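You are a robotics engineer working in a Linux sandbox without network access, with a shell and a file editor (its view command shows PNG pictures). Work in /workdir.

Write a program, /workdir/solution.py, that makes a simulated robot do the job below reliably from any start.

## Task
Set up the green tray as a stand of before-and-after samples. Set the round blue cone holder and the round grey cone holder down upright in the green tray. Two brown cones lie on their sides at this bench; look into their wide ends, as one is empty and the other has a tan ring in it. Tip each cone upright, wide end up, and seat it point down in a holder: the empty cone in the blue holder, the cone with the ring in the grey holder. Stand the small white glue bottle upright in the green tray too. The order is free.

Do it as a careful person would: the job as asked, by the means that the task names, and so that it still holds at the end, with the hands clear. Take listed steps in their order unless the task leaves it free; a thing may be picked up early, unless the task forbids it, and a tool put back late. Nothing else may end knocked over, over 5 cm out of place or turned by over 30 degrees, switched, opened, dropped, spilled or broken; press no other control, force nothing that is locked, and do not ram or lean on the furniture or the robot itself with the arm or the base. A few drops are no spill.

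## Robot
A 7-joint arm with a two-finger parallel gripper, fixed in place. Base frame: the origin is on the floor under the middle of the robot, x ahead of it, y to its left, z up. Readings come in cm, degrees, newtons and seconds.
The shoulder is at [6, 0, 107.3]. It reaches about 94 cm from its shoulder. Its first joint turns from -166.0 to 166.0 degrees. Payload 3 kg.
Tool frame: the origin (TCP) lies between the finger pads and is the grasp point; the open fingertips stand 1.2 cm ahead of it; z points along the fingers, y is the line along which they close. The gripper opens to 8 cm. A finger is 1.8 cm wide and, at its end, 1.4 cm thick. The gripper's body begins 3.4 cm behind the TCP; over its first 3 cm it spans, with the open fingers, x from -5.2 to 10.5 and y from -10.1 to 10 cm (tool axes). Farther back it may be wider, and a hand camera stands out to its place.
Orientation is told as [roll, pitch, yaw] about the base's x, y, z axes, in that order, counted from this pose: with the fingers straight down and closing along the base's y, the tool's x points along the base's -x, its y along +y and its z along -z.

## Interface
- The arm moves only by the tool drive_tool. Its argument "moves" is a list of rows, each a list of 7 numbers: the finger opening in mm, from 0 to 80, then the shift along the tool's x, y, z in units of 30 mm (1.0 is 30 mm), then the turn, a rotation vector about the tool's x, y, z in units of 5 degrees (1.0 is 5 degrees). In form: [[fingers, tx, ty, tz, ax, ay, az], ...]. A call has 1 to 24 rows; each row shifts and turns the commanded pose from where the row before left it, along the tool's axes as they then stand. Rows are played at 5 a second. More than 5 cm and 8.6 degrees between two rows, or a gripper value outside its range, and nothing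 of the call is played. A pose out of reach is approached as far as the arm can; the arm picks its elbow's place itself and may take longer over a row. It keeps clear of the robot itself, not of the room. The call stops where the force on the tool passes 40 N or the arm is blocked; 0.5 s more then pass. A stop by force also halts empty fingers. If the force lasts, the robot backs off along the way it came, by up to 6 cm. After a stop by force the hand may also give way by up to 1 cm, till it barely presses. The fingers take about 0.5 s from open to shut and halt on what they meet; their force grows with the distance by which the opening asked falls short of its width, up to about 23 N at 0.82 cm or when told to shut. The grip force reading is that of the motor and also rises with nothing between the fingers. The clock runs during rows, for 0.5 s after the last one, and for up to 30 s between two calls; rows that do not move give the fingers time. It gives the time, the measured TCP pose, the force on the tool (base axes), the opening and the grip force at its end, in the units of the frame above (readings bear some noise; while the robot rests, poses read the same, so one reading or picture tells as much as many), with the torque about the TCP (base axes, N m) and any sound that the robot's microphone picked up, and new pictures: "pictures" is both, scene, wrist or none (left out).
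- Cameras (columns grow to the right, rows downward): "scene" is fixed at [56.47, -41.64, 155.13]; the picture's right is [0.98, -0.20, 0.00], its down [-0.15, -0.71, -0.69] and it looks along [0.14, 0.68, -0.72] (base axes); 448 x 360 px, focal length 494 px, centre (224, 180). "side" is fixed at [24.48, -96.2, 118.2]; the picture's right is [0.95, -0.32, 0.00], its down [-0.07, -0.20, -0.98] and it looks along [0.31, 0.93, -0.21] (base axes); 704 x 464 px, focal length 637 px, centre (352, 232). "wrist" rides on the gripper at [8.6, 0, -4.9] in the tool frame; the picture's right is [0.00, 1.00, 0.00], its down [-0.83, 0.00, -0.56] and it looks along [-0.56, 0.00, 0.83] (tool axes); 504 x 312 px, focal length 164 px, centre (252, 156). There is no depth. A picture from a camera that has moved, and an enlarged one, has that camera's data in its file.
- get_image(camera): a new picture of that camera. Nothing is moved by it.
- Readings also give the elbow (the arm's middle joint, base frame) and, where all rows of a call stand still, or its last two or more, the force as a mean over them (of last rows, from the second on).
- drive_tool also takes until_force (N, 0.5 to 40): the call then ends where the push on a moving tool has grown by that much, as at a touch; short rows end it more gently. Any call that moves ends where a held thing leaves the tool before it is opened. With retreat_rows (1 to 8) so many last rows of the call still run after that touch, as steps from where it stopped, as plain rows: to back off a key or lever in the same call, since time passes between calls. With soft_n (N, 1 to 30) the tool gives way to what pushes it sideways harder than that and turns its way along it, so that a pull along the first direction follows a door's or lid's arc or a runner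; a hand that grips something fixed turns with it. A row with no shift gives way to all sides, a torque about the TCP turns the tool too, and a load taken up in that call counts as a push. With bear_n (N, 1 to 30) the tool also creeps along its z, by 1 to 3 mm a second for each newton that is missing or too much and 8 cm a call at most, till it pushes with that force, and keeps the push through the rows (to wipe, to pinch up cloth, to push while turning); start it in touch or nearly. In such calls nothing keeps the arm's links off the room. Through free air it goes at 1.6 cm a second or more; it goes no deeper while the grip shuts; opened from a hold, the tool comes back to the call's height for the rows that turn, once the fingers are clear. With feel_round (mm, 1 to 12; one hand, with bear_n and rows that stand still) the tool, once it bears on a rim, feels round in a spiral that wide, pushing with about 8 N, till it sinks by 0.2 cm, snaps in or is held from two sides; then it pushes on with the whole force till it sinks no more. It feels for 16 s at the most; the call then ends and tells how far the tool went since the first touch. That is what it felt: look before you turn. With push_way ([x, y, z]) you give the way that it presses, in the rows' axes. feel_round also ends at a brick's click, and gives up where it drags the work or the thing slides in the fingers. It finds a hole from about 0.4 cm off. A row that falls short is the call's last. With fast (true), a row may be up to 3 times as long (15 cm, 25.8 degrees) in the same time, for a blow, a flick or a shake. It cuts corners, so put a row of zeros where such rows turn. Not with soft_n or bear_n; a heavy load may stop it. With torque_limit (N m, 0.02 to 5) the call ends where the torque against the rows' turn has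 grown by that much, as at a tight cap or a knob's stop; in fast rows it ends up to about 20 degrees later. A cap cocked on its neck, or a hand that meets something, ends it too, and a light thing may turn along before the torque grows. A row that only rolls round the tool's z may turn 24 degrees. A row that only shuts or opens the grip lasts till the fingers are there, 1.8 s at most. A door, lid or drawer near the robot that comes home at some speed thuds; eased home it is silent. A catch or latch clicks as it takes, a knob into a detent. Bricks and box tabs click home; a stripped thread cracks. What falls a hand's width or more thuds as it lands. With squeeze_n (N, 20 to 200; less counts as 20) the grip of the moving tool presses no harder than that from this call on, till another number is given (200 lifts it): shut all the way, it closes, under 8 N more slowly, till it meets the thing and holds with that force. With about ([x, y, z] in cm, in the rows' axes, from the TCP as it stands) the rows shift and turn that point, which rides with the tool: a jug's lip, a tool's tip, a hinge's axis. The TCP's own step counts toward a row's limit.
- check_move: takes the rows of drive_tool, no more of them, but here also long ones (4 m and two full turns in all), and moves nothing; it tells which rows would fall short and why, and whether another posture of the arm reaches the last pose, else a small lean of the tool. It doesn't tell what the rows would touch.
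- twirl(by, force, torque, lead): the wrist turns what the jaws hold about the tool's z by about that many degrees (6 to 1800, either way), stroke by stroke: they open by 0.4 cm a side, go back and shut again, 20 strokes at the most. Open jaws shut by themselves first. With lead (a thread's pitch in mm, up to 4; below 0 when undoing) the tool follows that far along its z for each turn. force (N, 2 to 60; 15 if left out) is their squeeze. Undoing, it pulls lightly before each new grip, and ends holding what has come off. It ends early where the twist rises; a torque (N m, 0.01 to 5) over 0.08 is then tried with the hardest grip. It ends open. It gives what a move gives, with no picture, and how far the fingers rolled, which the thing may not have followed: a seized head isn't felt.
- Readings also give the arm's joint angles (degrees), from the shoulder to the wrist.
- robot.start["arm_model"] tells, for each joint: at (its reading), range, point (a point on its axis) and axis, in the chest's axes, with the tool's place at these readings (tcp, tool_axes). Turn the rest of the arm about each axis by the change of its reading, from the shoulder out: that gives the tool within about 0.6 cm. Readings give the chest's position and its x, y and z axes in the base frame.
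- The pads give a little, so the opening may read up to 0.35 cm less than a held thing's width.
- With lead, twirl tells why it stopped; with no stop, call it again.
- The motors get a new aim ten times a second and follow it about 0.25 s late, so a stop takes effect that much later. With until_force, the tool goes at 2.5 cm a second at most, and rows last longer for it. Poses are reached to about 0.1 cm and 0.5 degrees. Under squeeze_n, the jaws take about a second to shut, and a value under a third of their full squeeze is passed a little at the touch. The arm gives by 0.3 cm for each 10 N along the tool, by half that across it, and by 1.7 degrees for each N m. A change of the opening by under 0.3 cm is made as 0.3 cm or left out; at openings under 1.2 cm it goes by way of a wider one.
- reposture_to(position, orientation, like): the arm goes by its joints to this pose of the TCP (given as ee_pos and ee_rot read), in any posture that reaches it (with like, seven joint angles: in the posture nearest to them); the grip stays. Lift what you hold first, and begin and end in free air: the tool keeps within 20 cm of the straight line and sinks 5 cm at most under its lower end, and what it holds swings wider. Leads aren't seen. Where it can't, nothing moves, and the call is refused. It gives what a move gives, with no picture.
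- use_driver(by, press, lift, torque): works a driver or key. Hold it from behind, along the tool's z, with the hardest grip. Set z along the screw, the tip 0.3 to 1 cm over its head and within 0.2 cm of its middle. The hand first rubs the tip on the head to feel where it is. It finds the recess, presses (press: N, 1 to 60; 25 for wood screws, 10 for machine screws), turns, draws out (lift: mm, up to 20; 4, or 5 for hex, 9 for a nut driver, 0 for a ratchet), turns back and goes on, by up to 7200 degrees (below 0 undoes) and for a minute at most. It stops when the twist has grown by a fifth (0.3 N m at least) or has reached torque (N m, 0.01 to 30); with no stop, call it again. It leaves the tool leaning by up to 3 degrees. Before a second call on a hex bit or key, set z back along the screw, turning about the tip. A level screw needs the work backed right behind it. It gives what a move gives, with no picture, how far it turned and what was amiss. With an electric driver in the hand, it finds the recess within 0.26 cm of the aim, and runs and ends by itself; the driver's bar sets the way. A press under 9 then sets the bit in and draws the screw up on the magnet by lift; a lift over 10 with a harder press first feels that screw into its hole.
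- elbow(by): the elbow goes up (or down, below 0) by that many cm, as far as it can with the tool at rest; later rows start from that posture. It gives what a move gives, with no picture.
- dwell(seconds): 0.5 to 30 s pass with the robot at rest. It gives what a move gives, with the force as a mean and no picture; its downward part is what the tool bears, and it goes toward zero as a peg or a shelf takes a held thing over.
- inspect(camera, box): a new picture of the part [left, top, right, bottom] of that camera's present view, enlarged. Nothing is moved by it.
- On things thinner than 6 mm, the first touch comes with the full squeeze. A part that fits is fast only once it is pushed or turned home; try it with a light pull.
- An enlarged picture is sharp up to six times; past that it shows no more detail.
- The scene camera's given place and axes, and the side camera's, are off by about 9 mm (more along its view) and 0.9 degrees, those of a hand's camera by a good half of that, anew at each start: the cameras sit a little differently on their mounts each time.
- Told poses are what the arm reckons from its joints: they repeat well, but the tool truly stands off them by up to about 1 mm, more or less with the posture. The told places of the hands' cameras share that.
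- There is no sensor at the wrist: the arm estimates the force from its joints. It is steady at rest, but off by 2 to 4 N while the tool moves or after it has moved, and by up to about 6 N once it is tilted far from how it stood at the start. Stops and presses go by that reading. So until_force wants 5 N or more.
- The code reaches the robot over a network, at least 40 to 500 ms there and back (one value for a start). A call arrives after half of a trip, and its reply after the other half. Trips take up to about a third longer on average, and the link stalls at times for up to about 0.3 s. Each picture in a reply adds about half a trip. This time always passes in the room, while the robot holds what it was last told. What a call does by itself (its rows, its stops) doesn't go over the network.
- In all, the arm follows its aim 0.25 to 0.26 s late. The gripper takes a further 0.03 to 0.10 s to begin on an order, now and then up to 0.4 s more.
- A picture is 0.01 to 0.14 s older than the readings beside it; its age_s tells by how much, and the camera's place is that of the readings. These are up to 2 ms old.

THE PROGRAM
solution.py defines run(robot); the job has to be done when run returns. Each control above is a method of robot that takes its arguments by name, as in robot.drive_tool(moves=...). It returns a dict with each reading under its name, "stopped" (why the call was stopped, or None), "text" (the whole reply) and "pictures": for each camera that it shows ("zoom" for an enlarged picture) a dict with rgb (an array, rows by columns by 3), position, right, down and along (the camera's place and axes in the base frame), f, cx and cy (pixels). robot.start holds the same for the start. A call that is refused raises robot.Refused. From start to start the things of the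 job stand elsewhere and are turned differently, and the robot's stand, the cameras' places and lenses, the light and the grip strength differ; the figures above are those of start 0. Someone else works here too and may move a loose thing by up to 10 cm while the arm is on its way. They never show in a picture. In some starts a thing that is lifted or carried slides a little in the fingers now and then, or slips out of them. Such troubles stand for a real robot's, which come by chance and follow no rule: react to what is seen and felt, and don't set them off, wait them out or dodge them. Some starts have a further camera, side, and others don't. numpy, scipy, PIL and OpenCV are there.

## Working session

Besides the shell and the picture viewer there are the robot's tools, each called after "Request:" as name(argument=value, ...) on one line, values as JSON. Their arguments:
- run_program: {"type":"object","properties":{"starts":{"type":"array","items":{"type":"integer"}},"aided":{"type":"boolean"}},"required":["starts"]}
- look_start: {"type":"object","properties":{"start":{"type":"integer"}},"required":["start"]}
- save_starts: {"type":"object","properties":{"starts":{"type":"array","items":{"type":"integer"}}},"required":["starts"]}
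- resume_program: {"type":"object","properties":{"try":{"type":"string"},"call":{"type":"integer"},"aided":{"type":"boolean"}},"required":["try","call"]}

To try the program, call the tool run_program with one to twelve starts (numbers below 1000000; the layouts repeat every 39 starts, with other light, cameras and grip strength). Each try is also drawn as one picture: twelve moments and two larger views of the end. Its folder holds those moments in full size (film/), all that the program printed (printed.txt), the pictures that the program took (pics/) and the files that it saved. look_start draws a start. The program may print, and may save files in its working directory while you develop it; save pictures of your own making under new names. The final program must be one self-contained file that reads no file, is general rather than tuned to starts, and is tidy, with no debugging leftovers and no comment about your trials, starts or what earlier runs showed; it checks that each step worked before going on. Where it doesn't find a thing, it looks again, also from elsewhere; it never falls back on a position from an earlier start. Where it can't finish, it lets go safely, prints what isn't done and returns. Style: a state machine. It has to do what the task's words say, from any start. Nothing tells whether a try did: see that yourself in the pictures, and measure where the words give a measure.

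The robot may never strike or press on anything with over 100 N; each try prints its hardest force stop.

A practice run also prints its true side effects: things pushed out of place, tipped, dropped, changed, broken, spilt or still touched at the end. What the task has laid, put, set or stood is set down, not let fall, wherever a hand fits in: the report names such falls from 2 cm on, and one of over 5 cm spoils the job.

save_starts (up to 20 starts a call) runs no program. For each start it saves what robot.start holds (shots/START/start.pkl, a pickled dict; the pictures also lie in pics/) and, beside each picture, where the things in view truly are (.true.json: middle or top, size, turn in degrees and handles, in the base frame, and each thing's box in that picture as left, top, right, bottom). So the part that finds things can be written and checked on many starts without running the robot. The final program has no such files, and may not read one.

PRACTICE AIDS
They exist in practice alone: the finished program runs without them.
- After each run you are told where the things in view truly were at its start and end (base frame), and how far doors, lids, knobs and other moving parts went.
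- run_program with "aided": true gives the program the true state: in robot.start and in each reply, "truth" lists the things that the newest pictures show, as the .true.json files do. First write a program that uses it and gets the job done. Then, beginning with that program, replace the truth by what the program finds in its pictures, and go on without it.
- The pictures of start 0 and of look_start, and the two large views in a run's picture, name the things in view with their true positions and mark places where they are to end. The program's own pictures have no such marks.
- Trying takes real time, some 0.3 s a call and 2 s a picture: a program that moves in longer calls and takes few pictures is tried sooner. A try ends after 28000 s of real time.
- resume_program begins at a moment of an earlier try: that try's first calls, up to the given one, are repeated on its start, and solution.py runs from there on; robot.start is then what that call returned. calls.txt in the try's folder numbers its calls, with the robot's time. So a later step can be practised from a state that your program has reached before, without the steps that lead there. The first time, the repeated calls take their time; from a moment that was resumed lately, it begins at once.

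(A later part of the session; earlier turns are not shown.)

```bash
cd /workdir && cat src/a_geometry.py src/d_reach.py
```

```text
"""Set up the green tray as a stand of before-and-after samples.

The hand camera finds the tray, the holders, the cones and the glue bottle by fitting
their known shapes to its pictures. A planner then picks, for one thing at a time, a grip
and a place that the arm can reach without touching anything else; a holder that stands
out of reach is first drawn nearer with the point of its cone. A state machine carries each
step out, checks it by touch and by sight, and plans anew from what it sees.

Lengths are in cm, angles in degrees, and poses are 4 x 4 matrices in the base frame.
"""
import copy
import itertools
from collections import Counter
from dataclasses import dataclass, replace
from enum import Enum
from functools import cache, cached_property, reduce

import cv2
import numpy as np
from scipy import ndimage
from scipy.optimize import least_squares
from scipy.spatial import ConvexHull, KDTree
from scipy.spatial.transform import Rotation

BENCH_Z = 75.0
TRAY_FLOOR = 0.4                        # thickness of the tray's floor
TRAY_INNER = np.array([11.3, 13.8])     # half sides of the tray's floor
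TRAY_OUTER = np.array([13.0, 15.5])     # half sides of the tray's rim
TRAY_HEIGHT = 5.0
HOLDER_HEIGHT = 5.2
BAG_HEIGHT = 16.0
CONE_LENGTH = 9.9
CONE_SLOPE = 19.0                       # between a cone's axis and its flats
CONE_SEAT = 0.45                        # height of a seated cone's point over the holder's foot
PAD_MIDDLE = 0.28                       # the pads' middle lies this far ahead of the TCP
FULL_OPENING = 8.0
HOVER = 11.0                            # the hand comes in and leaves this far along its fingers
HORIZON = 3.0                           # clearances beyond this count as ample
UP = np.array([0.0, 0.0, 1.0])


def remembered(method):
    """Keeps a method's results in its object's memory, so that they are freed along with the object."""
    def look_up(self, *arguments):
        results = self.memory.setdefault(method.__name__, {})
        if arguments not in results:
            results[arguments] = method(self, *arguments)
        return results[arguments]

    return look_up


# ---------------------------------------------------------------- poses

def shift(x=0.0, y=0.0, z=0.0):
    """Translations; the arguments may be arrays."""
    xyz = np.stack(np.broadcast_arrays(x, y, z), -1)
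    pose = np.tile(np.eye(4), xyz.shape[:-1] + (1, 1))
    pose[..., :3, 3] = xyz
    return pose


def twist(rotvec):
    """Rotations by vectors in degrees."""
    rotvec = np.asarray(rotvec, float)
    pose = shift(np.zeros(rotvec.shape[:-1]))
    matrix = Rotation.from_rotvec(rotvec.reshape(-1, 3), degrees=True).as_matrix()
    pose[..., :3, :3] = matrix.reshape(rotvec.shape[:-1] + (3, 3))
    return pose


def turn(axis, angle):
    """Rotations about the axis 'x', 'y' or 'z'; the angle may be an array."""
    return twist(np.multiply.outer(angle, np.eye(3)["xyz".index(axis)]))


def inverse(pose):
    return np.linalg.inv(pose)


def apply(pose, points):
    """Points (P, 3) moved by one pose or by a stack of poses."""
    return points @ np.swapaxes(pose[..., :3, :3], -1, -2) + pose[..., None, :3, 3]


def unit(vectors):
    return vectors / np.maximum(np.linalg.norm(vectors, axis=-1, keepdims=True), 1e-9)


def dot(a, b):
    return np.sum(a * b, -1)


def heading(vector):
    return np.degrees(np.arctan2(vector[..., 1], vector[..., 0]))


def wrap(angle, middle=0.0):
    return (angle - middle + 180.0) % 360.0 - 180.0 + middle


def lean(pose):
    """Angle between a pose's z axis and the vertical."""
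    return np.degrees(np.arccos(np.clip(pose[..., 2, 2], -1.0, 1.0)))


def difference(a, b):
    """Distance and angle between two poses."""
    angle = np.degrees(Rotation.from_matrix(a[:3, :3].T @ b[:3, :3]).magnitude())
    return np.linalg.norm(a[:3, 3] - b[:3, 3]), angle


def grid(*axes):
    """All combinations of the given values, as one array for each axis."""
    return [a.ravel() for a in np.meshgrid(*axes, indexing="ij")]


FINGERS_DOWN = turn("y", 180.0)


# ---------------------------------------------------------------- shapes

def oval(half_x, z, half_y=None, corners=24):
    angle = np.linspace(0.0, 2 * np.pi, corners, endpoint=False)
    return np.column_stack([half_x * np.cos(angle), (half_y or half_x) * np.sin(angle),
                            np.full(corners, z)])


def box(xs, ys, zs):
    return np.column_stack(grid(xs, ys, zs)).astype(float)


def rounded_rectangle(half, radius, z):
    points = oval(radius, z) @ turn("z", 7.5)[:3, :3]
    points[:, :2] += np.sign(points[:, :2]) * (half - radius)
    return points


def thinned(points, spacing):
    """One of the points for each cell of the given spacing."""
    return points[np.unique((points / spacing).round(), axis=0, return_index=True)[1]]


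def surface_points(triangles, spacing):
    """Points spread over triangles."""
    points = []
    for a, b, c in triangles:
        count = int(2 * max(np.linalg.norm(b - a), np.linalg.norm(c - a)) / spacing) + 2
        u, v = grid(*[np.linspace(0.0, 1.0, count)] * 2)
        points.append((a + np.outer(u, b - a) + np.outer(v, c - a))[u + v < 1.001])
    return thinned(np.vstack([np.vstack(triangles)] + points), spacing)


class Shape:
    """A union of convex parts, each given by its corners.

    The parts give the outline in a picture. Creases are level loops that show as edges from
    above. Solids, where given, stand in for the parts when clearances are worked out.
    """
    CELL = 0.25

    def __init__(self, parts, creases=(), solids=None):
        self.parts, self.creases = parts, creases
        self.solids = solids or parts
        self.corners = np.vstack(parts)
        self.middle = (self.corners.min(0) + self.corners.max(0)) / 2
        self.radius = np.linalg.norm(self.corners - self.middle, axis=1).max()
        self.origin = self.corners.min(0) - HORIZON

    @cached_property
    def points(self):
        return surface_points([t for s in self.solids for t in s[ConvexHull(s).simplices]], 0.8)

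    @cached_property
    def planes(self):
        return [np.unique(ConvexHull(s).equations.round(4), axis=0).astype(np.float32) for s in self.solids]

    @cached_property
    def field(self):
        """The distance from the shape on a grid round it, erring low near edges."""
        x, y, z = np.ix_(*[np.arange(low, high + HORIZON + self.CELL, self.CELL, dtype=np.float32)
                           for low, high in zip(self.origin, self.corners.max(0))])
        field = np.float32(HORIZON)
        for planes in self.planes:
            heights = (a * x + b * y + (c * z + d) for a, b, c, d in planes)
            field = np.minimum(field, reduce(np.maximum, heights))
        return field

    def gaps(self, poses, points):
        """The least distance from the shape, at each pose, to any of the points."""
        to_cells = (shift(*(0.5 - self.origin / self.CELL))
                    @ np.diag([1 / self.CELL] * 3 + [1.0]) @ inverse(poses)).astype(np.float32)
        points = np.column_stack([points, np.ones(len(points))]).astype(np.float32).T
        last = np.array(self.field.shape, np.float32)[:, None] - 1
        gaps = np.full(len(poses), HORIZON)
        for first in range(0, len(poses) if points.size else 0, 64):
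            cells = np.clip(to_cells[first:first + 64, :3] @ points, 0, last).astype(np.int32)
            gaps[first:first + 64] = self.field[cells[:, 0], cells[:, 1], cells[:, 2]].min(1)
        return gaps

    def hides(self, pose, eye, points, margin=0.2):
        """Whether the shape stands between an eye and each point."""
        local = apply(inverse(pose), np.vstack([eye, points]))
        hidden = np.zeros(len(points), bool)
        for planes in self.planes:
            slope = (local[1:] - local[0]) @ planes[:, :3].T + 1e-9
            crossing = (margin - planes[:, :3] @ local[0] - planes[:, 3]) / slope
            enters = np.where(slope < 0, crossing, 0.0).max(1, initial=0.0)
            hidden |= enters < np.where(slope > 0, crossing, 1.0).min(1, initial=1.0)
        return hidden

    def middle_at(self, pose):
        return apply(pose, self.middle[None])[0]

    def lowest(self, poses):
        return reduce(np.minimum, (poses[..., 2, :3] @ corner for corner in self.corners)) + poses[..., 2, 3]


def solid(*corner_sets):
    return np.vstack(corner_sets)


def tray_walls():
    walls = []
    for (along, across), side in itertools.product([(0, 1), (1, 0)], (-1, 1)):
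        low = box([side * TRAY_INNER[across]], [-TRAY_INNER[along], TRAY_INNER[along]], [TRAY_FLOOR])
        high = box(side * (TRAY_OUTER[across] - np.array([0.0, 0.9])),
                   [-TRAY_OUTER[along], TRAY_OUTER[along]], [TRAY_HEIGHT])
        walls.append(solid(low, high)[:, [across, along, 2]])
    return walls


TRAY = Shape([solid(rounded_rectangle(TRAY_INNER + 0.4, 1.6, 0.0),
                    rounded_rectangle(TRAY_OUTER, 2.0, TRAY_HEIGHT - 0.3),
                    rounded_rectangle(TRAY_OUTER, 2.0, TRAY_HEIGHT))], solids=tray_walls())
HOLDER = Shape([solid(oval(4.0, 0.0), oval(4.0, 0.65), oval(2.85, 1.1)),
                solid(oval(2.85, 1.1), oval(2.77, HOLDER_HEIGHT))],
               creases=[oval(2.15, HOLDER_HEIGHT, corners=6), oval(2.75, HOLDER_HEIGHT)])
CONE = Shape([solid(oval(0.17, 0.0, corners=6), oval(4.05, CONE_LENGTH, corners=6))])
BOTTLE = Shape([solid(oval(1.55, 0.0, 1.0), oval(1.7, 0.2, 1.15), oval(1.7, 4.4, 1.15),
                      oval(1.45, 5.4, 1.0), oval(0.65, 6.25, 0.6)),
                solid(oval(0.77, 6.3), oval(0.77, 7.2), oval(0.38, 7.5)),
                solid(oval(0.38, 7.5, corners=12), oval(0.12, 10.8, corners=12))])


def fingertip(opening, side):
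    ys = side * (opening / 2 + np.array([0.0, 1.4]))
    return solid(box([-0.9, 0.9], ys, [-0.65, 0.9]), box([-0.6, 0.6], ys, [1.2]))


def finger_shank(opening, side):
    return solid(box([-0.9, 0.9], side * (opening / 2 + np.array([0.6, 1.5])), [-0.65]),
                 box([-1.05, 1.05], side * (opening / 2 + np.array([0.9, 2.65])), [-2.3, -3.4]))


def fingers(opening):
    return [part(opening, side) for part in (fingertip, finger_shank) for side in (-1, 1)]


HAND_BODY = Shape([
    solid(box([-1.9, 1.9], [-9.7, 9.7], [-3.4]), box([-2.3, 2.3], [-10.3, 10.3], [-4.6]),
          box([-3.1, 3.1], [-10.1, 10.1], [-10.8])),                                      # palm
    box([-5.3, -2.0], [-1.7, 1.7], [-4.2, -8.2]),                                         # counterweight
    box([7.4, 11.2], [-1.4, 1.4], [-4.6, -8.2]),                                          # camera
    solid(box([2.5], [-0.6, 0.6], [-8.6, -9.9]), box([8.5], [-0.6, 0.6], [-6.4, -7.7])),  # its rod
    solid(oval(4.6, -10.5, corners=12), oval(4.6, -15.5, corners=12),
          box([-2.8, 2.8], [-9.3], [-10.5, -15.5])),                                      # last link
    solid(oval(4.6, -15.5, corners=12), oval(4.6, -29.0, corners=12))])                   # last joint
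HAND = Shape(HAND_BODY.parts + fingers(FULL_OPENING))
HAND_ON_ITS_WAY_IN = Shape([solid(part, part - HOVER * UP) for part in HAND.parts])


# ---------------------------------------------------------------- reach and clearance

SHOULDER = np.array([6.0, 0.0, 107.3])
UPPER_ARM, FOREARM, FOREARM_KINK = 32.66, 39.28, np.radians(12.1)
WRIST_BEHIND, WRIST_ASIDE = 20.7, 8.8           # the wrist's place from the TCP and the tool's axis
ROLLS = np.linspace(-203.0, 113.0, 56)          # readings of the last joint that are tried
ARM_BALLS = np.array([[0, -0.5], [0, 4], [0, 8], [9, 7], [18, 4], [27, 0]])  # up the forearm, leftward
ARM_RADIUS = 5.3


def polar(points):
    """Distance and bearing from the shoulder, seen from above."""
    away = points - SHOULDER
    return np.hypot(away[..., 0], away[..., 1]), heading(away)


def from_polar(radius, bearing, z):
    return shift(SHOULDER[0] + radius * np.cos(np.radians(bearing)),
                 SHOULDER[1] + radius * np.sin(np.radians(bearing)), z)


def excess(value, start, width):
    """A cost that is nil up to start and has grown to one a width later."""
    return (np.maximum(value - start, 0.0) / width) ** 2


class Postures:
    """The easiest arm posture for each tool pose. Its strain is infinite out of reach."""

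    def __init__(self, tools):
        batches = map(self.solve, np.array_split(tools, len(tools) // 1000 + 1))
        self.strain, self.roll, self.balls = map(np.concatenate, zip(*batches))

    @staticmethod
    def solve(tools):
        """The strain, the last joint's reading, and balls that cover the wrist and the forearm."""
        x, y, z, tcp = (tools[:, None, :3, k].astype(np.float32) for k in range(4))
        roll = np.radians(ROLLS, dtype=np.float32)[:, None]
        outward = np.sin(roll) * y - np.cos(roll) * x
        hinge = np.cross(outward, z)
        wrist = tcp - WRIST_BEHIND * z - WRIST_ASIDE * outward - SHOULDER.astype(np.float32)
        span = np.sqrt(dot(wrist, wrist))
        along = wrist / span[..., None]
        left = unit(np.cross(UP.astype(np.float32), along))
        up = np.cross(along, left)
        cosine = (span ** 2 + FOREARM ** 2 - UPPER_ARM ** 2) / (2 * span * FOREARM)
        bend = np.arccos(np.clip(cosine, -1, 1)) + FOREARM_KINK

        # The elbow swings out of the upright plane till the forearm is square to the wrist's hinge.
        a, b = dot(up, hinge), dot(left, hinge)
        ratio = dot(along, hinge) / np.tan(bend) / np.maximum(np.hypot(a, b), 1e-6)
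        middle = np.arctan2(b, a)
        swing = middle - np.sign(middle) * np.arccos(np.clip(ratio, -1, 1))
        cos, sin = np.cos(swing)[..., None], np.sin(swing)[..., None]
        up, left = cos * up + sin * left, cos * left - sin * up
        forearm = np.cos(bend)[..., None] * along - np.sin(bend)[..., None] * up
        spin = np.degrees(np.arccos(np.clip(dot(left, hinge), -1, 1)))
        flex = np.degrees(np.arctan2(dot(np.cross(forearm, z), hinge), dot(forearm, z)))
        swing = np.abs(np.degrees(swing))

        strain = ((swing / 20) ** 2 + (spin / 80) ** 2 + excess(-flex, 12, 12) + excess(span, 70.0, 1.5)
                  + excess(np.abs(ROLLS + 45), 0, 300) + excess(np.abs(ROLLS + 45), 140, 18))
        strain[(span > UPPER_ARM + FOREARM - 0.1) | (np.abs(ratio) > 1) | (swing > 70)
               | (spin > 155) | (flex < -32)] = np.inf
        row, best = np.arange(len(tools))[:, None], strain.argmin(1)[:, None]

        # The arm picks its own posture, so the balls cover those near the easiest as well.
        near = np.clip(best + np.array([-12, -6, 0, 6, 12]), 0, len(ROLLS) - 1)
        near = np.where(np.isfinite(strain[row, near]), near, best)
        wrist, forearm, hinge = (vectors[row, near][:, :, None] for vectors in (wrist, forearm, hinge))
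        balls = SHOULDER + wrist - ARM_BALLS[:, :1] * forearm + ARM_BALLS[:, 1:] * hinge
        return strain.min(1), ROLLS[best[:, 0]], balls.reshape(len(tools), near.shape[1] * len(ARM_BALLS), 3)


def flips(rolls):
    """How often the easiest posture jumps along a series of poses."""
    return np.sum(np.abs(np.diff(rolls, axis=0)) > 50.0, axis=0)


def arm_gaps(balls, points):
    """The least distance from the wrist and the forearm to the points and to the bench."""
    distances = KDTree(points).query(balls, distance_upper_bound=ARM_RADIUS + HORIZON)[0]
    return np.minimum(np.minimum(distances, balls[..., 2] - BENCH_Z).min(-1) - ARM_RADIUS, HORIZON)


def crowding(gaps, least=0.5, ample=2.5):
    """The cost of passing close to something."""
    return np.where(gaps < least, np.inf, 4.0 * excess(-gaps, -ample, ample - least))


class Stances:
    """Tool poses that the hand comes in to along its fingers, and what they cost."""

    def __init__(self, tools, floor, fixed, cost=0.0):
        self.tools, flat = tools, tools.reshape(-1, 4, 4)
        cost = (cost + crowding(HAND.lowest(tools) - floor, 0.25, 1.0)).ravel()
        index = np.flatnonzero(np.isfinite(cost))
        postures = Postures(flat[index])
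        reached = postures.strain < 6.0
        cost[index] += np.where(reached, postures.strain + excess(postures.strain, 2.0, 1.2), np.inf)
        self.index, self.balls = index[reached], postures.balls[reached]
        self.roll = np.zeros(tools.shape[:-2])
        self.roll.flat[index] = postures.roll

        # The hand has to come in and to rise from there without the wrist flipping over.
        backed = Postures(flat[self.index] @ shift(z=-HOVER))
        raised = Postures(shift(z=7.0) @ flat[self.index])
        rolls = np.array([backed.roll, postures.roll[reached], raised.roll])
        cost[self.index] += 0.3 * (backed.strain + np.minimum(raised.strain, 8.0)) + 3.0 * flips(rolls)
        self.cost = cost.reshape(tools.shape[:-2]) + self.crowding(fixed)
        usable = np.isfinite(self.cost.ravel()[self.index])
        self.index, self.balls = self.index[usable], self.balls[usable]

    def crowding(self, points):
        """What each pose costs more if there are such points to keep clear of."""
        cost = np.zeros(self.tools.shape[:-2], np.float32)
        if len(self.index) and len(points):
            gaps = HAND_ON_ITS_WAY_IN.gaps(self.tools.reshape(-1, 4, 4)[self.index], points)
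            cost.flat[self.index] = crowding(np.minimum(gaps, arm_gaps(self.balls, points)))
        return cost


# ---------------------------------------------------------------- routes

def swing_and_twist(pose):
    """A pose's lean (a rotation vector in its own axes) and then its turn about the vertical."""
    swing = unit(np.cross(pose[2, :3], UP)) * lean(pose)
    return swing, heading((pose @ twist(-swing))[:3, 0])


def straight(a, b, step=3.0):
    """Tool poses on the short way from a to b, without a."""
    distance, angle = difference(a, b)
    if distance + angle < 1e-6:
        return np.empty((0, 4, 4))
    share = np.linspace(0.0, 1.0, int(max(distance / step, angle / 6.0)) + 2)[1:, None]
    rotvec = Rotation.from_matrix(a[:3, :3].T @ b[:3, :3]).as_rotvec(degrees=True)
    return shift(*(share * (b - a)[:3, 3]).T) @ a @ twist(share * rotvec)


def sweep(a, b, frame, roll_change):
    """Tool poses from a to b round the shoulder, such that a frame in the hand leans evenly."""
    ends = []
    for pose in (a @ frame, b @ frame):
        swing, spin = swing_and_twist(pose)
        ends.append(np.array([*polar(pose[:3, 3]), pose[2, 3], spin, *swing]))
    change = ends[1] - ends[0]
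    change[3] = wrap(change[3], change[1] - roll_change)
    count = max(np.linalg.norm([change[0], np.radians(change[1]) * ends[0][0], change[2]]) / 2.5,
                np.linalg.norm(change[3:]) / 6.0)
    values = ends[0] + np.linspace(0.0, 1.0, int(count) + 2)[1:, None] * change
    return from_polar(*values.T[:3]) @ turn("z", values[:, 3]) @ twist(values[:, 4:]) @ inverse(frame)


def passing_cost(gaps, least=0.5):
    """The cost of the gaps of each part along a route. A part may only be in a tight spot while it
    leaves the start or enters the goal, and not tighter than it is there."""
    def leaving(gaps):
        return np.logical_and.accumulate((gaps < least) & (gaps > gaps[:, :1] - 0.3), axis=1)

    excused = leaving(gaps) | leaving(gaps[:, ::-1])[:, ::-1]
    return crowding(np.where(excused, least, gaps).min(0), least).sum()


def routes(start, roll, goal, points, load=None, held=FINGERS_DOWN):
    """Ways from one tool pose to another, the best first: up, round the shoulder and down.

    A load is a shape at the pose `held` in the hand; it is carried as low as is safe, and
    never by a way on which the wrist would have to flip over.
    """
    def raised(tool, height, reach):
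        place = (tool @ held)[:3, 3]
        radius, bearing = polar(place)
        there = from_polar(min(radius, reach), bearing, max(place[2], BENCH_Z + height))
        return shift(z=there[2, 3] - place[2]) @ tool, shift(*(there[:3, 3] - place)) @ tool

    roll_change = Postures(goal[None]).roll[0] - roll
    found = {}
    heights = (1.0, 3.5, 7.0, 9.5, 13.5, 18.0) if load else (12.0, 17.0, 22.0, 28.0)
    for height, reach in itertools.product(heights, (100.0, 74.0, 64.0)):
        (up, drawn_in), (above, near) = raised(start, height, reach), raised(goal, height, reach)
        way = np.vstack([start[None], straight(start, up), straight(up, drawn_in),
                         sweep(drawn_in, near, held, roll_change), straight(near, above), straight(above, goal)])
        key, postures = way.round(2).tobytes(), Postures(way)
        jumps = flips(postures.roll[np.isfinite(postures.strain)])
        if key in found or np.isinf(postures.strain[2:]).any() or (load and jumps):
            continue
        gaps = [HAND.gaps(way, points), HAND.lowest(way) - BENCH_Z + 1.0, arm_gaps(postures.balls, points)]
        if load:
            gaps += [load.gaps(way @ held, points) + 0.3, 5.0 * (load.lowest(way @ held) - BENCH_Z) + 1.0]
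        cost = passing_cost(np.array(gaps)) + np.minimum(postures.strain, 8.0).mean()
        if np.isfinite(cost):
            found[key] = (cost + 2.0 * jumps + 0.02 * len(way) + 0.1 * height, way[1:])
    return [way for _, way in sorted(found.values(), key=lambda entry: entry[0])]


def viewpoints(target, direction, mount, points, distance=14.0):
    """Tool poses whose camera looks at a target from about a direction, the best first."""
    bearing, tilt, spin = grid(np.arange(0.0, 360.0, 30.0), [0.0, 15.0, 30.0], np.arange(0.0, 360.0, 30.0))
    tools = (shift(*target) @ turn("z", bearing) @ turn("y", -tilt) @ FINGERS_DOWN @ turn("z", spin)
             @ shift(2.0, 0.0, -distance))[(tilt > 0) | (bearing == 0)]
    off = np.degrees(np.arccos(np.clip(unit((tools @ mount)[:, :3, 3] - target) @ unit(direction), -1, 1)))
    cost = Stances(tools, BENCH_Z + 4.0, points, (off / 20) ** 2 + (180.0 - lean(tools)) / 40).cost
    return tools[np.argsort(cost)[:np.isfinite(cost).sum()]]
```

```bash
cd /workdir && cat src/e_plan.py
```

```text
# ---------------------------------------------------------------- grips

@dataclass
class Grips:
    """Tool poses in a thing's frame, by kind and by copy. The copies of one kind differ by a
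    turn about the thing's axis that makes no difference to where it is set down."""
    poses: np.ndarray
    turns: np.ndarray       # of the copies
    cost: np.ndarray
    risk: np.ndarray        # of losing the thing, if it is to go further than a short, low shift

    def only(self, kinds):
        return Grips(self.poses[kinds], self.turns, self.cost[kinds], self.risk[kinds])


def clear_grips(shape, poses, cost, risk, copy_turns):
    poses = turn("z", copy_turns) @ poses[:, None]
    way_in = [HAND_BODY.gaps(poses.reshape(-1, 4, 4) @ shift(z=-back), shape.points) for back in (0, 2, 4)]
    cost = cost[:, None] + 0.3 * crowding(np.min(way_in, 0), 0.25, 1.0).reshape(poses.shape[:2])
    return Grips(poses, copy_turns, cost, risk).only(np.isfinite(cost).any(1))


def side_grips(shape, flats, stances, turns, copy_turns):
    """Grips square across a thing's axis, best on its flats. A stance is the tool's tilt from that
    axis, the TCP's height, and how far the TCP stays short of the axis."""
    stance, bearing, flip = grid(np.arange(len(stances)), turns, [0.0, 180.0])
    tilt, height, short = np.array(stances)[stance].T
    poses = (turn("z", bearing) @ shift(-short, 0.0, height) @ turn("y", -tilt)
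             @ FINGERS_DOWN @ turn("z", flip))
    shallow = np.maximum(short - PAD_MIDDLE, 0.0)
    cost = 0.01 * tilt + 5.0 * shallow + excess(height, 5.0, 2.0)
    grips = clear_grips(shape, poses, cost, np.where(shallow < 0.2, excess(height, 5.0, 1.0), np.inf), copy_turns)
    askew = np.radians(heading(grips.poses[..., :3, 1]) - 90.0)
    grips.cost += 0.8 * np.sin(askew * flats / 2) ** 2
    return grips


def rim_grips():
    """Grips on two opposite flats of a cone, with the pads astride the rim of its mouth."""
    tilt, flip = grid([24.0, 32.0, 40.0, 48.0, 55.0, 62.0, 71.0], [0.0, 180.0])
    poses = (shift(-1.05, 0.0, CONE_LENGTH - 0.1) @ turn("y", -tilt) @ FINGERS_DOWN
             @ turn("z", flip) @ shift(z=-PAD_MIDDLE))
    return clear_grips(CONE, poses, ((tilt - 40.0) / 25.0) ** 2, np.zeros(len(tilt)), np.arange(6) * 60.0)


GRIP_WIDTHS = {HOLDER: (4.0, 6.6), CONE: (5.6, 7.6), BOTTLE: (0.8, 3.9)}     # openings that mean a hold


@cache
def grips_for(shape):
    if shape is CONE:
        return rim_grips()
    if shape is HOLDER:
        stances = [(0, 3.7, 0.0), (12, 3.7, 0.05), (24, 3.9, 0.1), (34, 4.1, 0.2), (44, 4.3, 0.3),
                   (55, 4.0, 0.3), (75, 3.5, 0.3), (95, 3.3, 0.3)]
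        stances += itertools.product((34, 42, 50), (4.9,), (0.5, 0.8, 1.05))
        return side_grips(HOLDER, 6, stances, np.arange(4) * 15.0, np.arange(6) * 60.0)
    stances = [*itertools.product((32, 40, 48, 56), (3.6, 4.3), (0.2,)),
               (63, 4.4, 0.47), (72, 4.6, 0.47), (80, 7.2, 0.45),           # for a bottle that lies
               *itertools.product((36, 44, 52), (4.6,), (0.45, 0.8)),       # for one at the end of reach
               *itertools.product((26, 38, 50), (7.5,), (0.2, 0.6))]        # on its cap
    return side_grips(BOTTLE, 2, stances, [0.0], np.arange(24) * 15.0)


@cache
def lying_grips():
    """Grips from above across a bottle that lies on its side, leaning either way along it."""
    stances = list(itertools.product(range(45, 136, 9), (1.4, 3.0, 4.4, 6.9), (0.5, 0.95)))
    return side_grips(BOTTLE, 2, stances, [-90.0], np.zeros(1))


# ---------------------------------------------------------------- the job

SHAPES = {"green tray": TRAY, "grey holder": HOLDER, "blue holder": HOLDER, "glue bottle": BOTTLE,
          "ring cone": CONE, "empty cone": CONE, "first cone": CONE, "second cone": CONE}
COLOURS = {"green tray": GREEN, "grey holder": GREY, "blue holder": BLUE, "glue bottle": WHITE,
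           **{name: BROWN for name, shape in SHAPES.items() if shape is CONE}}
SEATS = {"ring cone": "grey holder", "empty cone": "blue holder"}
JOBS = ("grey holder", "ring cone", "blue holder", "empty cone", "glue bottle")
SPOTS = box([-5.6, 0.0, 5.6], [-8.2, 0.0, 8.2], [TRAY_FLOOR])
LIFT = 1.0
MOST_TRIES = 10                         # for each thing
REGRIP_COST, RELAY_COST, UNDONE_COST = 4.0, 12.0, 100.0
EASY_REACH = 86.0                       # from the shoulder, seen from above
HOOK_DEPTH = 1.8                        # of a cone's point in the holder that it tows


class Scene:
    """Where the things of the job are, and the points of the furniture round them."""

    def __init__(self):
        self.poses = {}
        self.furniture = np.empty((0, 3))
        self.bench = np.empty((0, 2))       # points known to lie on the bench
        self.failures = []                  # tool poses that did not work out
        self.tries = Counter()              # how often the hand has gone for each thing
        self.fallen = set()                 # things that have slipped and not been set down since

    def doubt(self, tools):
        """What tool poses cost more for being like those that failed."""
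        cost = np.zeros(tools.shape[:-2])
        for failed in self.failures:
            local = inverse(failed) @ tools
            cost += 4.0 * ((np.linalg.norm(local[..., :3, 3], axis=-1) < 2.0)
                           & (np.trace(local, axis1=-2, axis2=-1) > 3.85))
        return cost

    def supposing(self, name, pose):
        """The scene as it would be with a thing at another pose."""
        scene = copy.copy(self)
        scene.poses = {**self.poses, name: pose}
        return scene

    def things(self, *without):
        return [(SHAPES[name], pose) for name, pose in self.poses.items() if name not in without]

    def middle(self, name):
        return SHAPES[name].middle_at(self.poses[name])

    def points(self, *without):
        return np.vstack([self.furniture] + [apply(pose, shape.points) for shape, pose in self.things(*without)])

    def in_tray(self, points):
        local = apply(inverse(self.poses["green tray"]), points)
        return np.all(np.abs(local[..., :2]) < TRAY_INNER + 0.5, -1)

    def floor(self, points):
        return BENCH_Z + TRAY_FLOOR * self.in_tray(points)

    def spots(self, origin):
        """Places in the tray for an upright thing, each turned to face the shoulder. They lie away
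        from its origin, so that a thing that has fallen into the tray isn't left where it fell."""
        points = apply(self.poses["green tray"], SPOTS)
        points = points[np.linalg.norm(points - origin[:3, 3], axis=1) > 6.0]
        return shift(*points.T) @ turn("z", polar(points)[1])

    def free_places(self, name, pose):
        """Some poses on free bench for a thing to rest as it does at a pose, and their costs."""
        shape = SHAPES[name]
        middle, edges = shape.middle_at(pose), ConvexHull(self.bench).equations
        spots = middle + box(*[np.arange(-30.0, 30.1, 3.0)] * 2, [0.0])
        inside = -(spots[:, :2] @ edges[:, :2].T + edges[:, 2]).max(1)
        spots = spots[(inside > 0.5 * shape.radius) & ~self.in_tray(spots)]
        turns = [0.0] if lean(pose) < 10 else np.arange(-150.0, 181.0, 30.0)
        spot, angle = grid(np.arange(len(spots)), turns)
        places = (shift(*spots[spot].T) @ turn("z", angle) @ shift(*-middle)
                  @ shift(z=BENCH_Z - shape.lowest(pose)) @ pose)
        cost = (crowding(shape.gaps(places, self.points(name)), 1.5, 3.0)
                + excess(polar(spots[spot])[0], 76.0, 5.0) + 0.08 * np.linalg.norm(spots[spot] - middle, axis=1))
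        order = np.argsort(cost)[:min(14 * len(turns), np.isfinite(cost).sum())]
        return places[order], cost[order]

    def headroom(self, name, pose):
        """How high a thing at a pose is over the bench or the tray's floor."""
        return SHAPES[name].lowest(pose) - self.floor(pose[None, :3, 3])[0]

    def at_rest(self, name, pose):
        """Where a thing comes to rest on the bench or the tray's floor if it is let go at a pose."""
        if SHAPES[name] is CONE:
            pose = shift(*CONE.middle_at(pose)) @ resting(CONE, 90.0 - CONE_SLOPE, heading(pose[:3, 2]) + 90.0)
        elif lean(pose) < 20:
            pose = pose @ twist(-swing_and_twist(pose)[0])
        return shift(z=-self.headroom(name, pose)) @ pose

    def is_lying_bottle(self, name):
        return SHAPES[name] is BOTTLE and lean(self.poses[name]) > 45

    def is_covered(self, name):
        """Whether this is a holder with its cone in it."""
        return any(holder == name and self.is_done(cone) for cone, holder in SEATS.items())

    def is_done(self, name):
        pose = self.poses.get(name)
        if pose is None or name in self.fallen:
            return False
        if name not in SEATS:
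            foot = pose[None, :3, 3]
            return bool(self.in_tray(foot)[0] and lean(pose) < 4 and foot[0, 2] < self.floor(foot)[0] + 0.5)
        if not self.is_done(SEATS[name]):
            return False
        point = (inverse(self.poses[SEATS[name]]) @ pose)[:3, 3]
        return bool(np.hypot(*point[:2]) < 1.0 and point[2] < CONE_SEAT + 0.8 and lean(pose) < 7)


@dataclass
class Move:
    """Take a thing from its origin with a grip (the tool in its frame) and set it down at a goal."""
    name: str
    origin: np.ndarray
    grip: np.ndarray
    goal: np.ndarray
    final: bool                 # the goal is in the tray, not a place to grip the thing anew
    pull: np.ndarray = None     # for a cone that is to hook its holder at the goal and tow it this way

    @property
    def over_goal(self):
        """The tool's pose before it lowers the thing; an upright cone has to clear its holder."""
        over_holder = self.name in SEATS and (self.final or self.pull is not None)
        return shift(z=HOLDER_HEIGHT + 1.0 if over_holder else 1.5) @ self.goal @ self.grip

    def slid_to(self, grip):
        """The move after the thing has slid in the fingers. The tool's pose at the origin stays."""
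        return replace(self, origin=self.origin @ self.grip @ inverse(grip), grip=grip)

    def back(self, scene):
        """The move that puts the thing back where it was."""
        rise = max(-scene.headroom(self.name, self.origin), 0.0)
        return Move(self.name, self.origin, self.grip, shift(z=rise) @ self.origin, False)


class Options:
    """The ways to pick one thing up and to set it down at any of some targets."""

    def __init__(self, scene, name, targets, fixed, final=True, grips=None):
        self.scene, self.name, self.targets, self.final = scene, name, targets, final
        self.grips, pose = grips or grips_for(SHAPES[name]), scene.poses[name]
        tools = pose @ self.grips.poses
        self.picks = Stances(tools, scene.floor(pose[None, :3, 3]), fixed, self.grips.cost + scene.doubt(tools))
        tools = targets[:, None, None] @ self.grips.poses
        cost = scene.doubt(tools) + (self.grips.risk[:, None] if final else 0.0)
        self.places = Stances(tools, scene.floor(targets[:, :3, 3])[:, None, None], fixed, cost)

    def crowding(self, other, pose):
        """What the picks and the places cost more with another thing at that pose."""
        points = apply(pose, SHAPES[other].points)
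        places = self.places.crowding(points)
        if other != SEATS.get(self.name):
            places += crowding(SHAPES[self.name].gaps(self.targets, points), 0.8, 3.0)[:, None, None]
        return self.picks.crowding(points), places

    def best_move(self, picks, places):
        """The cheapest pair of a pick and a place that has a route between them."""
        rolling = np.abs(self.picks.roll[:, :, None] - self.places.roll[:, :, None])
        cost = picks[:, :, None] + places[:, :, None] + 0.008 * rolling
        points = self.scene.points(self.name)
        for _ in range(6):
            target, kind, pick, place = np.unravel_index(cost.argmin(), cost.shape)
            if np.isinf(cost[target, kind, pick, place]):
                break
            grip = self.grips.poses[kind, pick]
            goal = self.places.tools[target, kind, place] @ inverse(grip)
            move = Move(self.name, self.scene.poses[self.name], grip, goal, self.final)
            if routes(shift(z=LIFT) @ self.picks.tools[kind, pick], self.picks.roll[kind, pick],
                      move.over_goal, points, SHAPES[self.name], inverse(grip)):
                return move
            cost += 1.0 * ((np.abs(self.picks.roll - self.picks.roll[kind, pick]) < 45)[:, :, None]
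                           & (np.abs(self.places.roll - self.places.roll[target, kind, place]) < 45)[:, :, None])
            cost[target, kind, pick, place] = np.inf
        return None


class Planner:
    """Finds the order, the spots in the tray and the grips that leave the most room throughout."""

    def __init__(self, scene):
        self.scene = scene
        self.names = [name for name in JOBS if name in scene.poses]
        workable = [name for name in self.names if scene.is_done(name) or scene.tries[name] < MOST_TRIES]
        self.open = [name for name in workable if not scene.is_done(name) and SEATS.get(name, name) in workable]
        fixed = scene.points(*self.open)

        # A thing's place 0 is where it is; a cone's place n + 1 is the seat in its holder's place n.
        self.places, self.options = {}, {}
        for name in self.names:
            targets = np.empty((0, 4, 4))
            if name in self.open:
                targets = (self.places[SEATS[name]] @ shift(z=CONE_SEAT) if name in SEATS
                           else scene.spots(scene.poses[name]))
                self.options[name] = Options(scene, name, targets, fixed)
            self.places[name] = np.vstack([scene.poses[name][None], targets])
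        self.struck = set()     # things with their targets, or with None for a shift, that have no route
        self.memory = {}

    @remembered
    def crowding(self, name, other, place):
        return self.options[name].crowding(other, self.places[other][place])

    def costs(self, name, state):
        """The costs of picks and places, with each thing at the place that the state gives."""
        picks, places = self.options[name].picks.cost, self.options[name].places.cost
        for other, place in zip(self.names, state):
            if other != name:
                more = self.crowding(name, other, place)
                picks, places = picks + more[0], places + more[1]
        return picks, places

    def steps(self, state):
        """Each possible next step: the cost to the job's end, the thing, its target, and if it goes direct."""
        at = dict(zip(self.names, state))
        waiting = [name for name in self.open if at[name] == 0]
        for name in waiting:
            if SEATS.get(name) in waiting:
                continue
            picks, places = self.costs(name, state)
            direct = (picks.min(1) + places.min(2)).min(1)
            first_pick = min(picks.min(), RELAY_COST) if self.scene.is_lying_bottle(name) else picks.min()
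            regripped = (first_pick + REGRIP_COST * (1 + self.scene.tries[name] / 2)
                         + (places + self.options[name].grips.cost.min(1, keepdims=True)).min((1, 2)))
            for target in [at[SEATS[name]]] if name in SEATS else range(len(direct)):
                if np.isfinite(regripped[target]):
                    rest = self.least_cost(tuple({**at, name: target + 1}.values()))
                    if (name, target) not in self.struck:
                        yield direct[target] + rest, name, target, True
                    if (name, None) not in self.struck:
                        yield regripped[target] + rest, name, target, False

    @remembered
    def least_cost(self, state):
        waiting = sum(name in self.open and place == 0 for name, place in zip(self.names, state))
        return min([UNDONE_COST * waiting] + [step[0] for step in self.steps(state)])

    def next_move(self):
        """The first move of the cheapest plan. A step with no route is struck out, and the plan is made anew."""
        state = (0,) * len(self.names)
        for cone, holder in SEATS.items():
            if cone in self.open and holder in self.open and np.isinf(self.options[holder].picks.cost.min()):
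                move = self.tow_move(cone, holder, self.costs(cone, state)[0])
                if move:
                    return move
        for _ in range(20):
            cost, name, target, direct = min(self.steps(state), default=(np.inf, None, None, None))
            if np.isinf(cost):
                break
            picks, places = self.costs(name, state)
            if direct:
                only = np.where(np.arange(len(places)) == target, 0.0, np.inf)[:, None, None]
                move = self.options[name].best_move(picks, places + only)
            else:
                move = shift_move(self.scene, name, places[target].min(1)) or relay_move(self.scene, name)
            if move:
                return move
            self.struck.add((name, target if direct else None))
            self.memory.pop("least_cost", None)
        return None

    def tow_move(self, cone, holder, picks):
        """Hook a holder that is out of reach with the point of its cone, to draw it nearer."""
        pose = self.scene.poses[holder]
        radius, bearing = polar(pose[:3, 3])
        if radius < EASY_REACH + 2.0 or lean(pose) > 10.0:
            return None
        slant, spin = grid([0.0, 7.0, 14.0, 21.0, 28.0], [-20.0, 0.0, 20.0])
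        hooks = (from_polar(radius, bearing, BENCH_Z + HOLDER_HEIGHT - HOOK_DEPTH)
                 @ turn("z", bearing) @ turn("y", -slant) @ turn("z", spin))
        options = Options(self.scene, cone, hooks, self.scene.points(cone), final=False)
        cost, points = options.places.cost + (slant[:, None, None] / 10.0) ** 2, self.scene.points(cone, holder)
        for reach, aside in itertools.product((EASY_REACH, EASY_REACH + 2.0), (0.0, 2.0, -2.0, 4.0, -4.0)):
            way = straight(np.eye(4), from_polar(reach, bearing + aside, pose[2, 3]) @ shift(*-pose[:3, 3]))
            if HOLDER.gaps(way @ pose, self.scene.points(holder)).min() > 1.0:
                towing = [Stances(pull @ options.places.tools, BENCH_Z, points, cost).cost for pull in way]
                move = options.best_move(picks, np.max(towing, 0))
                if move:
                    return replace(move, pull=way[-1])
        return None


def shift_move(scene, name, onward=0.0):
    """Lay a cone or stand another thing on free bench, where it can be gripped well for the way on."""
    pose = scene.poses[name]
    if name not in SEATS and lean(pose) > 10:
        pose = shift(*pose[:3, 3])
    targets, cost = scene.free_places(name, pose)
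    if not len(targets):
        return None
    options = Options(scene, name, targets, scene.points(name), final=False)
    places = options.places.cost
    cost = cost + ((places + options.grips.cost).min(2) + onward).min(1)
    return options.best_move(options.picks.cost, places + cost[:, None, None])


def relay_move(scene, name):
    """Lay a toppled bottle down anew, nearer and turned so that it can be stood up from there.
    The fingers may come down askew to it, since they turn it square as they shut."""
    if not scene.is_lying_bottle(name):
        return None
    pose, points = scene.poses[name], scene.points(name)
    targets, cost = scene.free_places(name, pose)
    if not len(targets):
        return None
    onward, grips = grips_for(BOTTLE), lying_grips()
    cost += Stances(targets[:, None, None] @ onward.poses, BENCH_Z, points, onward.cost).cost.min((1, 2))
    kinds, skews = grid(np.arange(len(grips.poses)), [0.0, 20.0, -20.0, 40.0, -40.0])
    tools = pose @ grips.poses[kinds, 0]
    tools[:, :3, :3] = (turn("z", skews) @ tools)[:, :3, :3]
    picks = grips.cost[kinds, 0] + (skews / 20.0) ** 2 + scene.doubt(tools)
    picks = Stances(tools, scene.floor(pose[None, :3, 3]), scene.points(), picks).cost
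    for k in np.argsort(picks)[:min(10, np.isfinite(picks).sum())]:
        squared = scene.supposing(name, tools[k] @ inverse(grips.poses[kinds[k], 0]))
        options = Options(squared, name, targets, points, False, grips.only([kinds[k]]))
        move = options.best_move(options.picks.cost, options.places.cost + cost[:, None, None])
        if move and shift_move(scene.supposing(name, move.goal), name):
            return move
        if move:
            cost += 2.0 * (dot(targets[:, :3, 2], move.goal[:3, 2]) > 0.95)
    return None


def set_downs(scene, move):
    """Ways to set down a thing that is in the hand: as planned if that still fits, else at
    another good place, else back where it was, else on free bench."""
    name, back = move.name, move.back(scene)

    def best_of(moves, cost):
        goals = np.array([other.goal for other in moves])
        gaps = SHAPES[name].gaps(goals, scene.points(name, SEATS.get(name)))
        cost = cost + crowding(gaps, 0.4, 2.0) + scene.doubt(goals @ move.grip)
        cost = Stances(goals @ move.grip, scene.floor(goals[:, :3, 3]), scene.points(name), cost).cost
        return [moves[k] for k in np.argsort(cost)[:6] if np.isfinite(cost[k])]

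    places = move.goal[None]
    if move.final and name in SEATS:
        places = scene.poses[SEATS[name]][None] @ shift(z=CONE_SEAT) if scene.is_done(SEATS[name]) else []
    elif move.final:
        places = scene.spots(move.origin)
    elif move.pull is not None:
        offset = (scene.poses[SEATS[name]] - move.goal)[:2, 3]
        places = shift(*offset) @ places if np.linalg.norm(offset) < 1.5 else []
    turns = grips_for(SHAPES[name]).turns if move.final else [0.0]
    moves = [replace(move, goal=goal) for place in places for goal in place @ turn("z", turns)]
    cost = [np.dot(difference(other.goal, move.goal), [0.4, 0.03]) for other in moves]
    yield from best_of(moves + [back], np.array(cost + [20.0]))

    places, cost = scene.free_places(name, back.goal)
    if len(places):
        yield from best_of([replace(back, goal=place) for place in places], cost)
```

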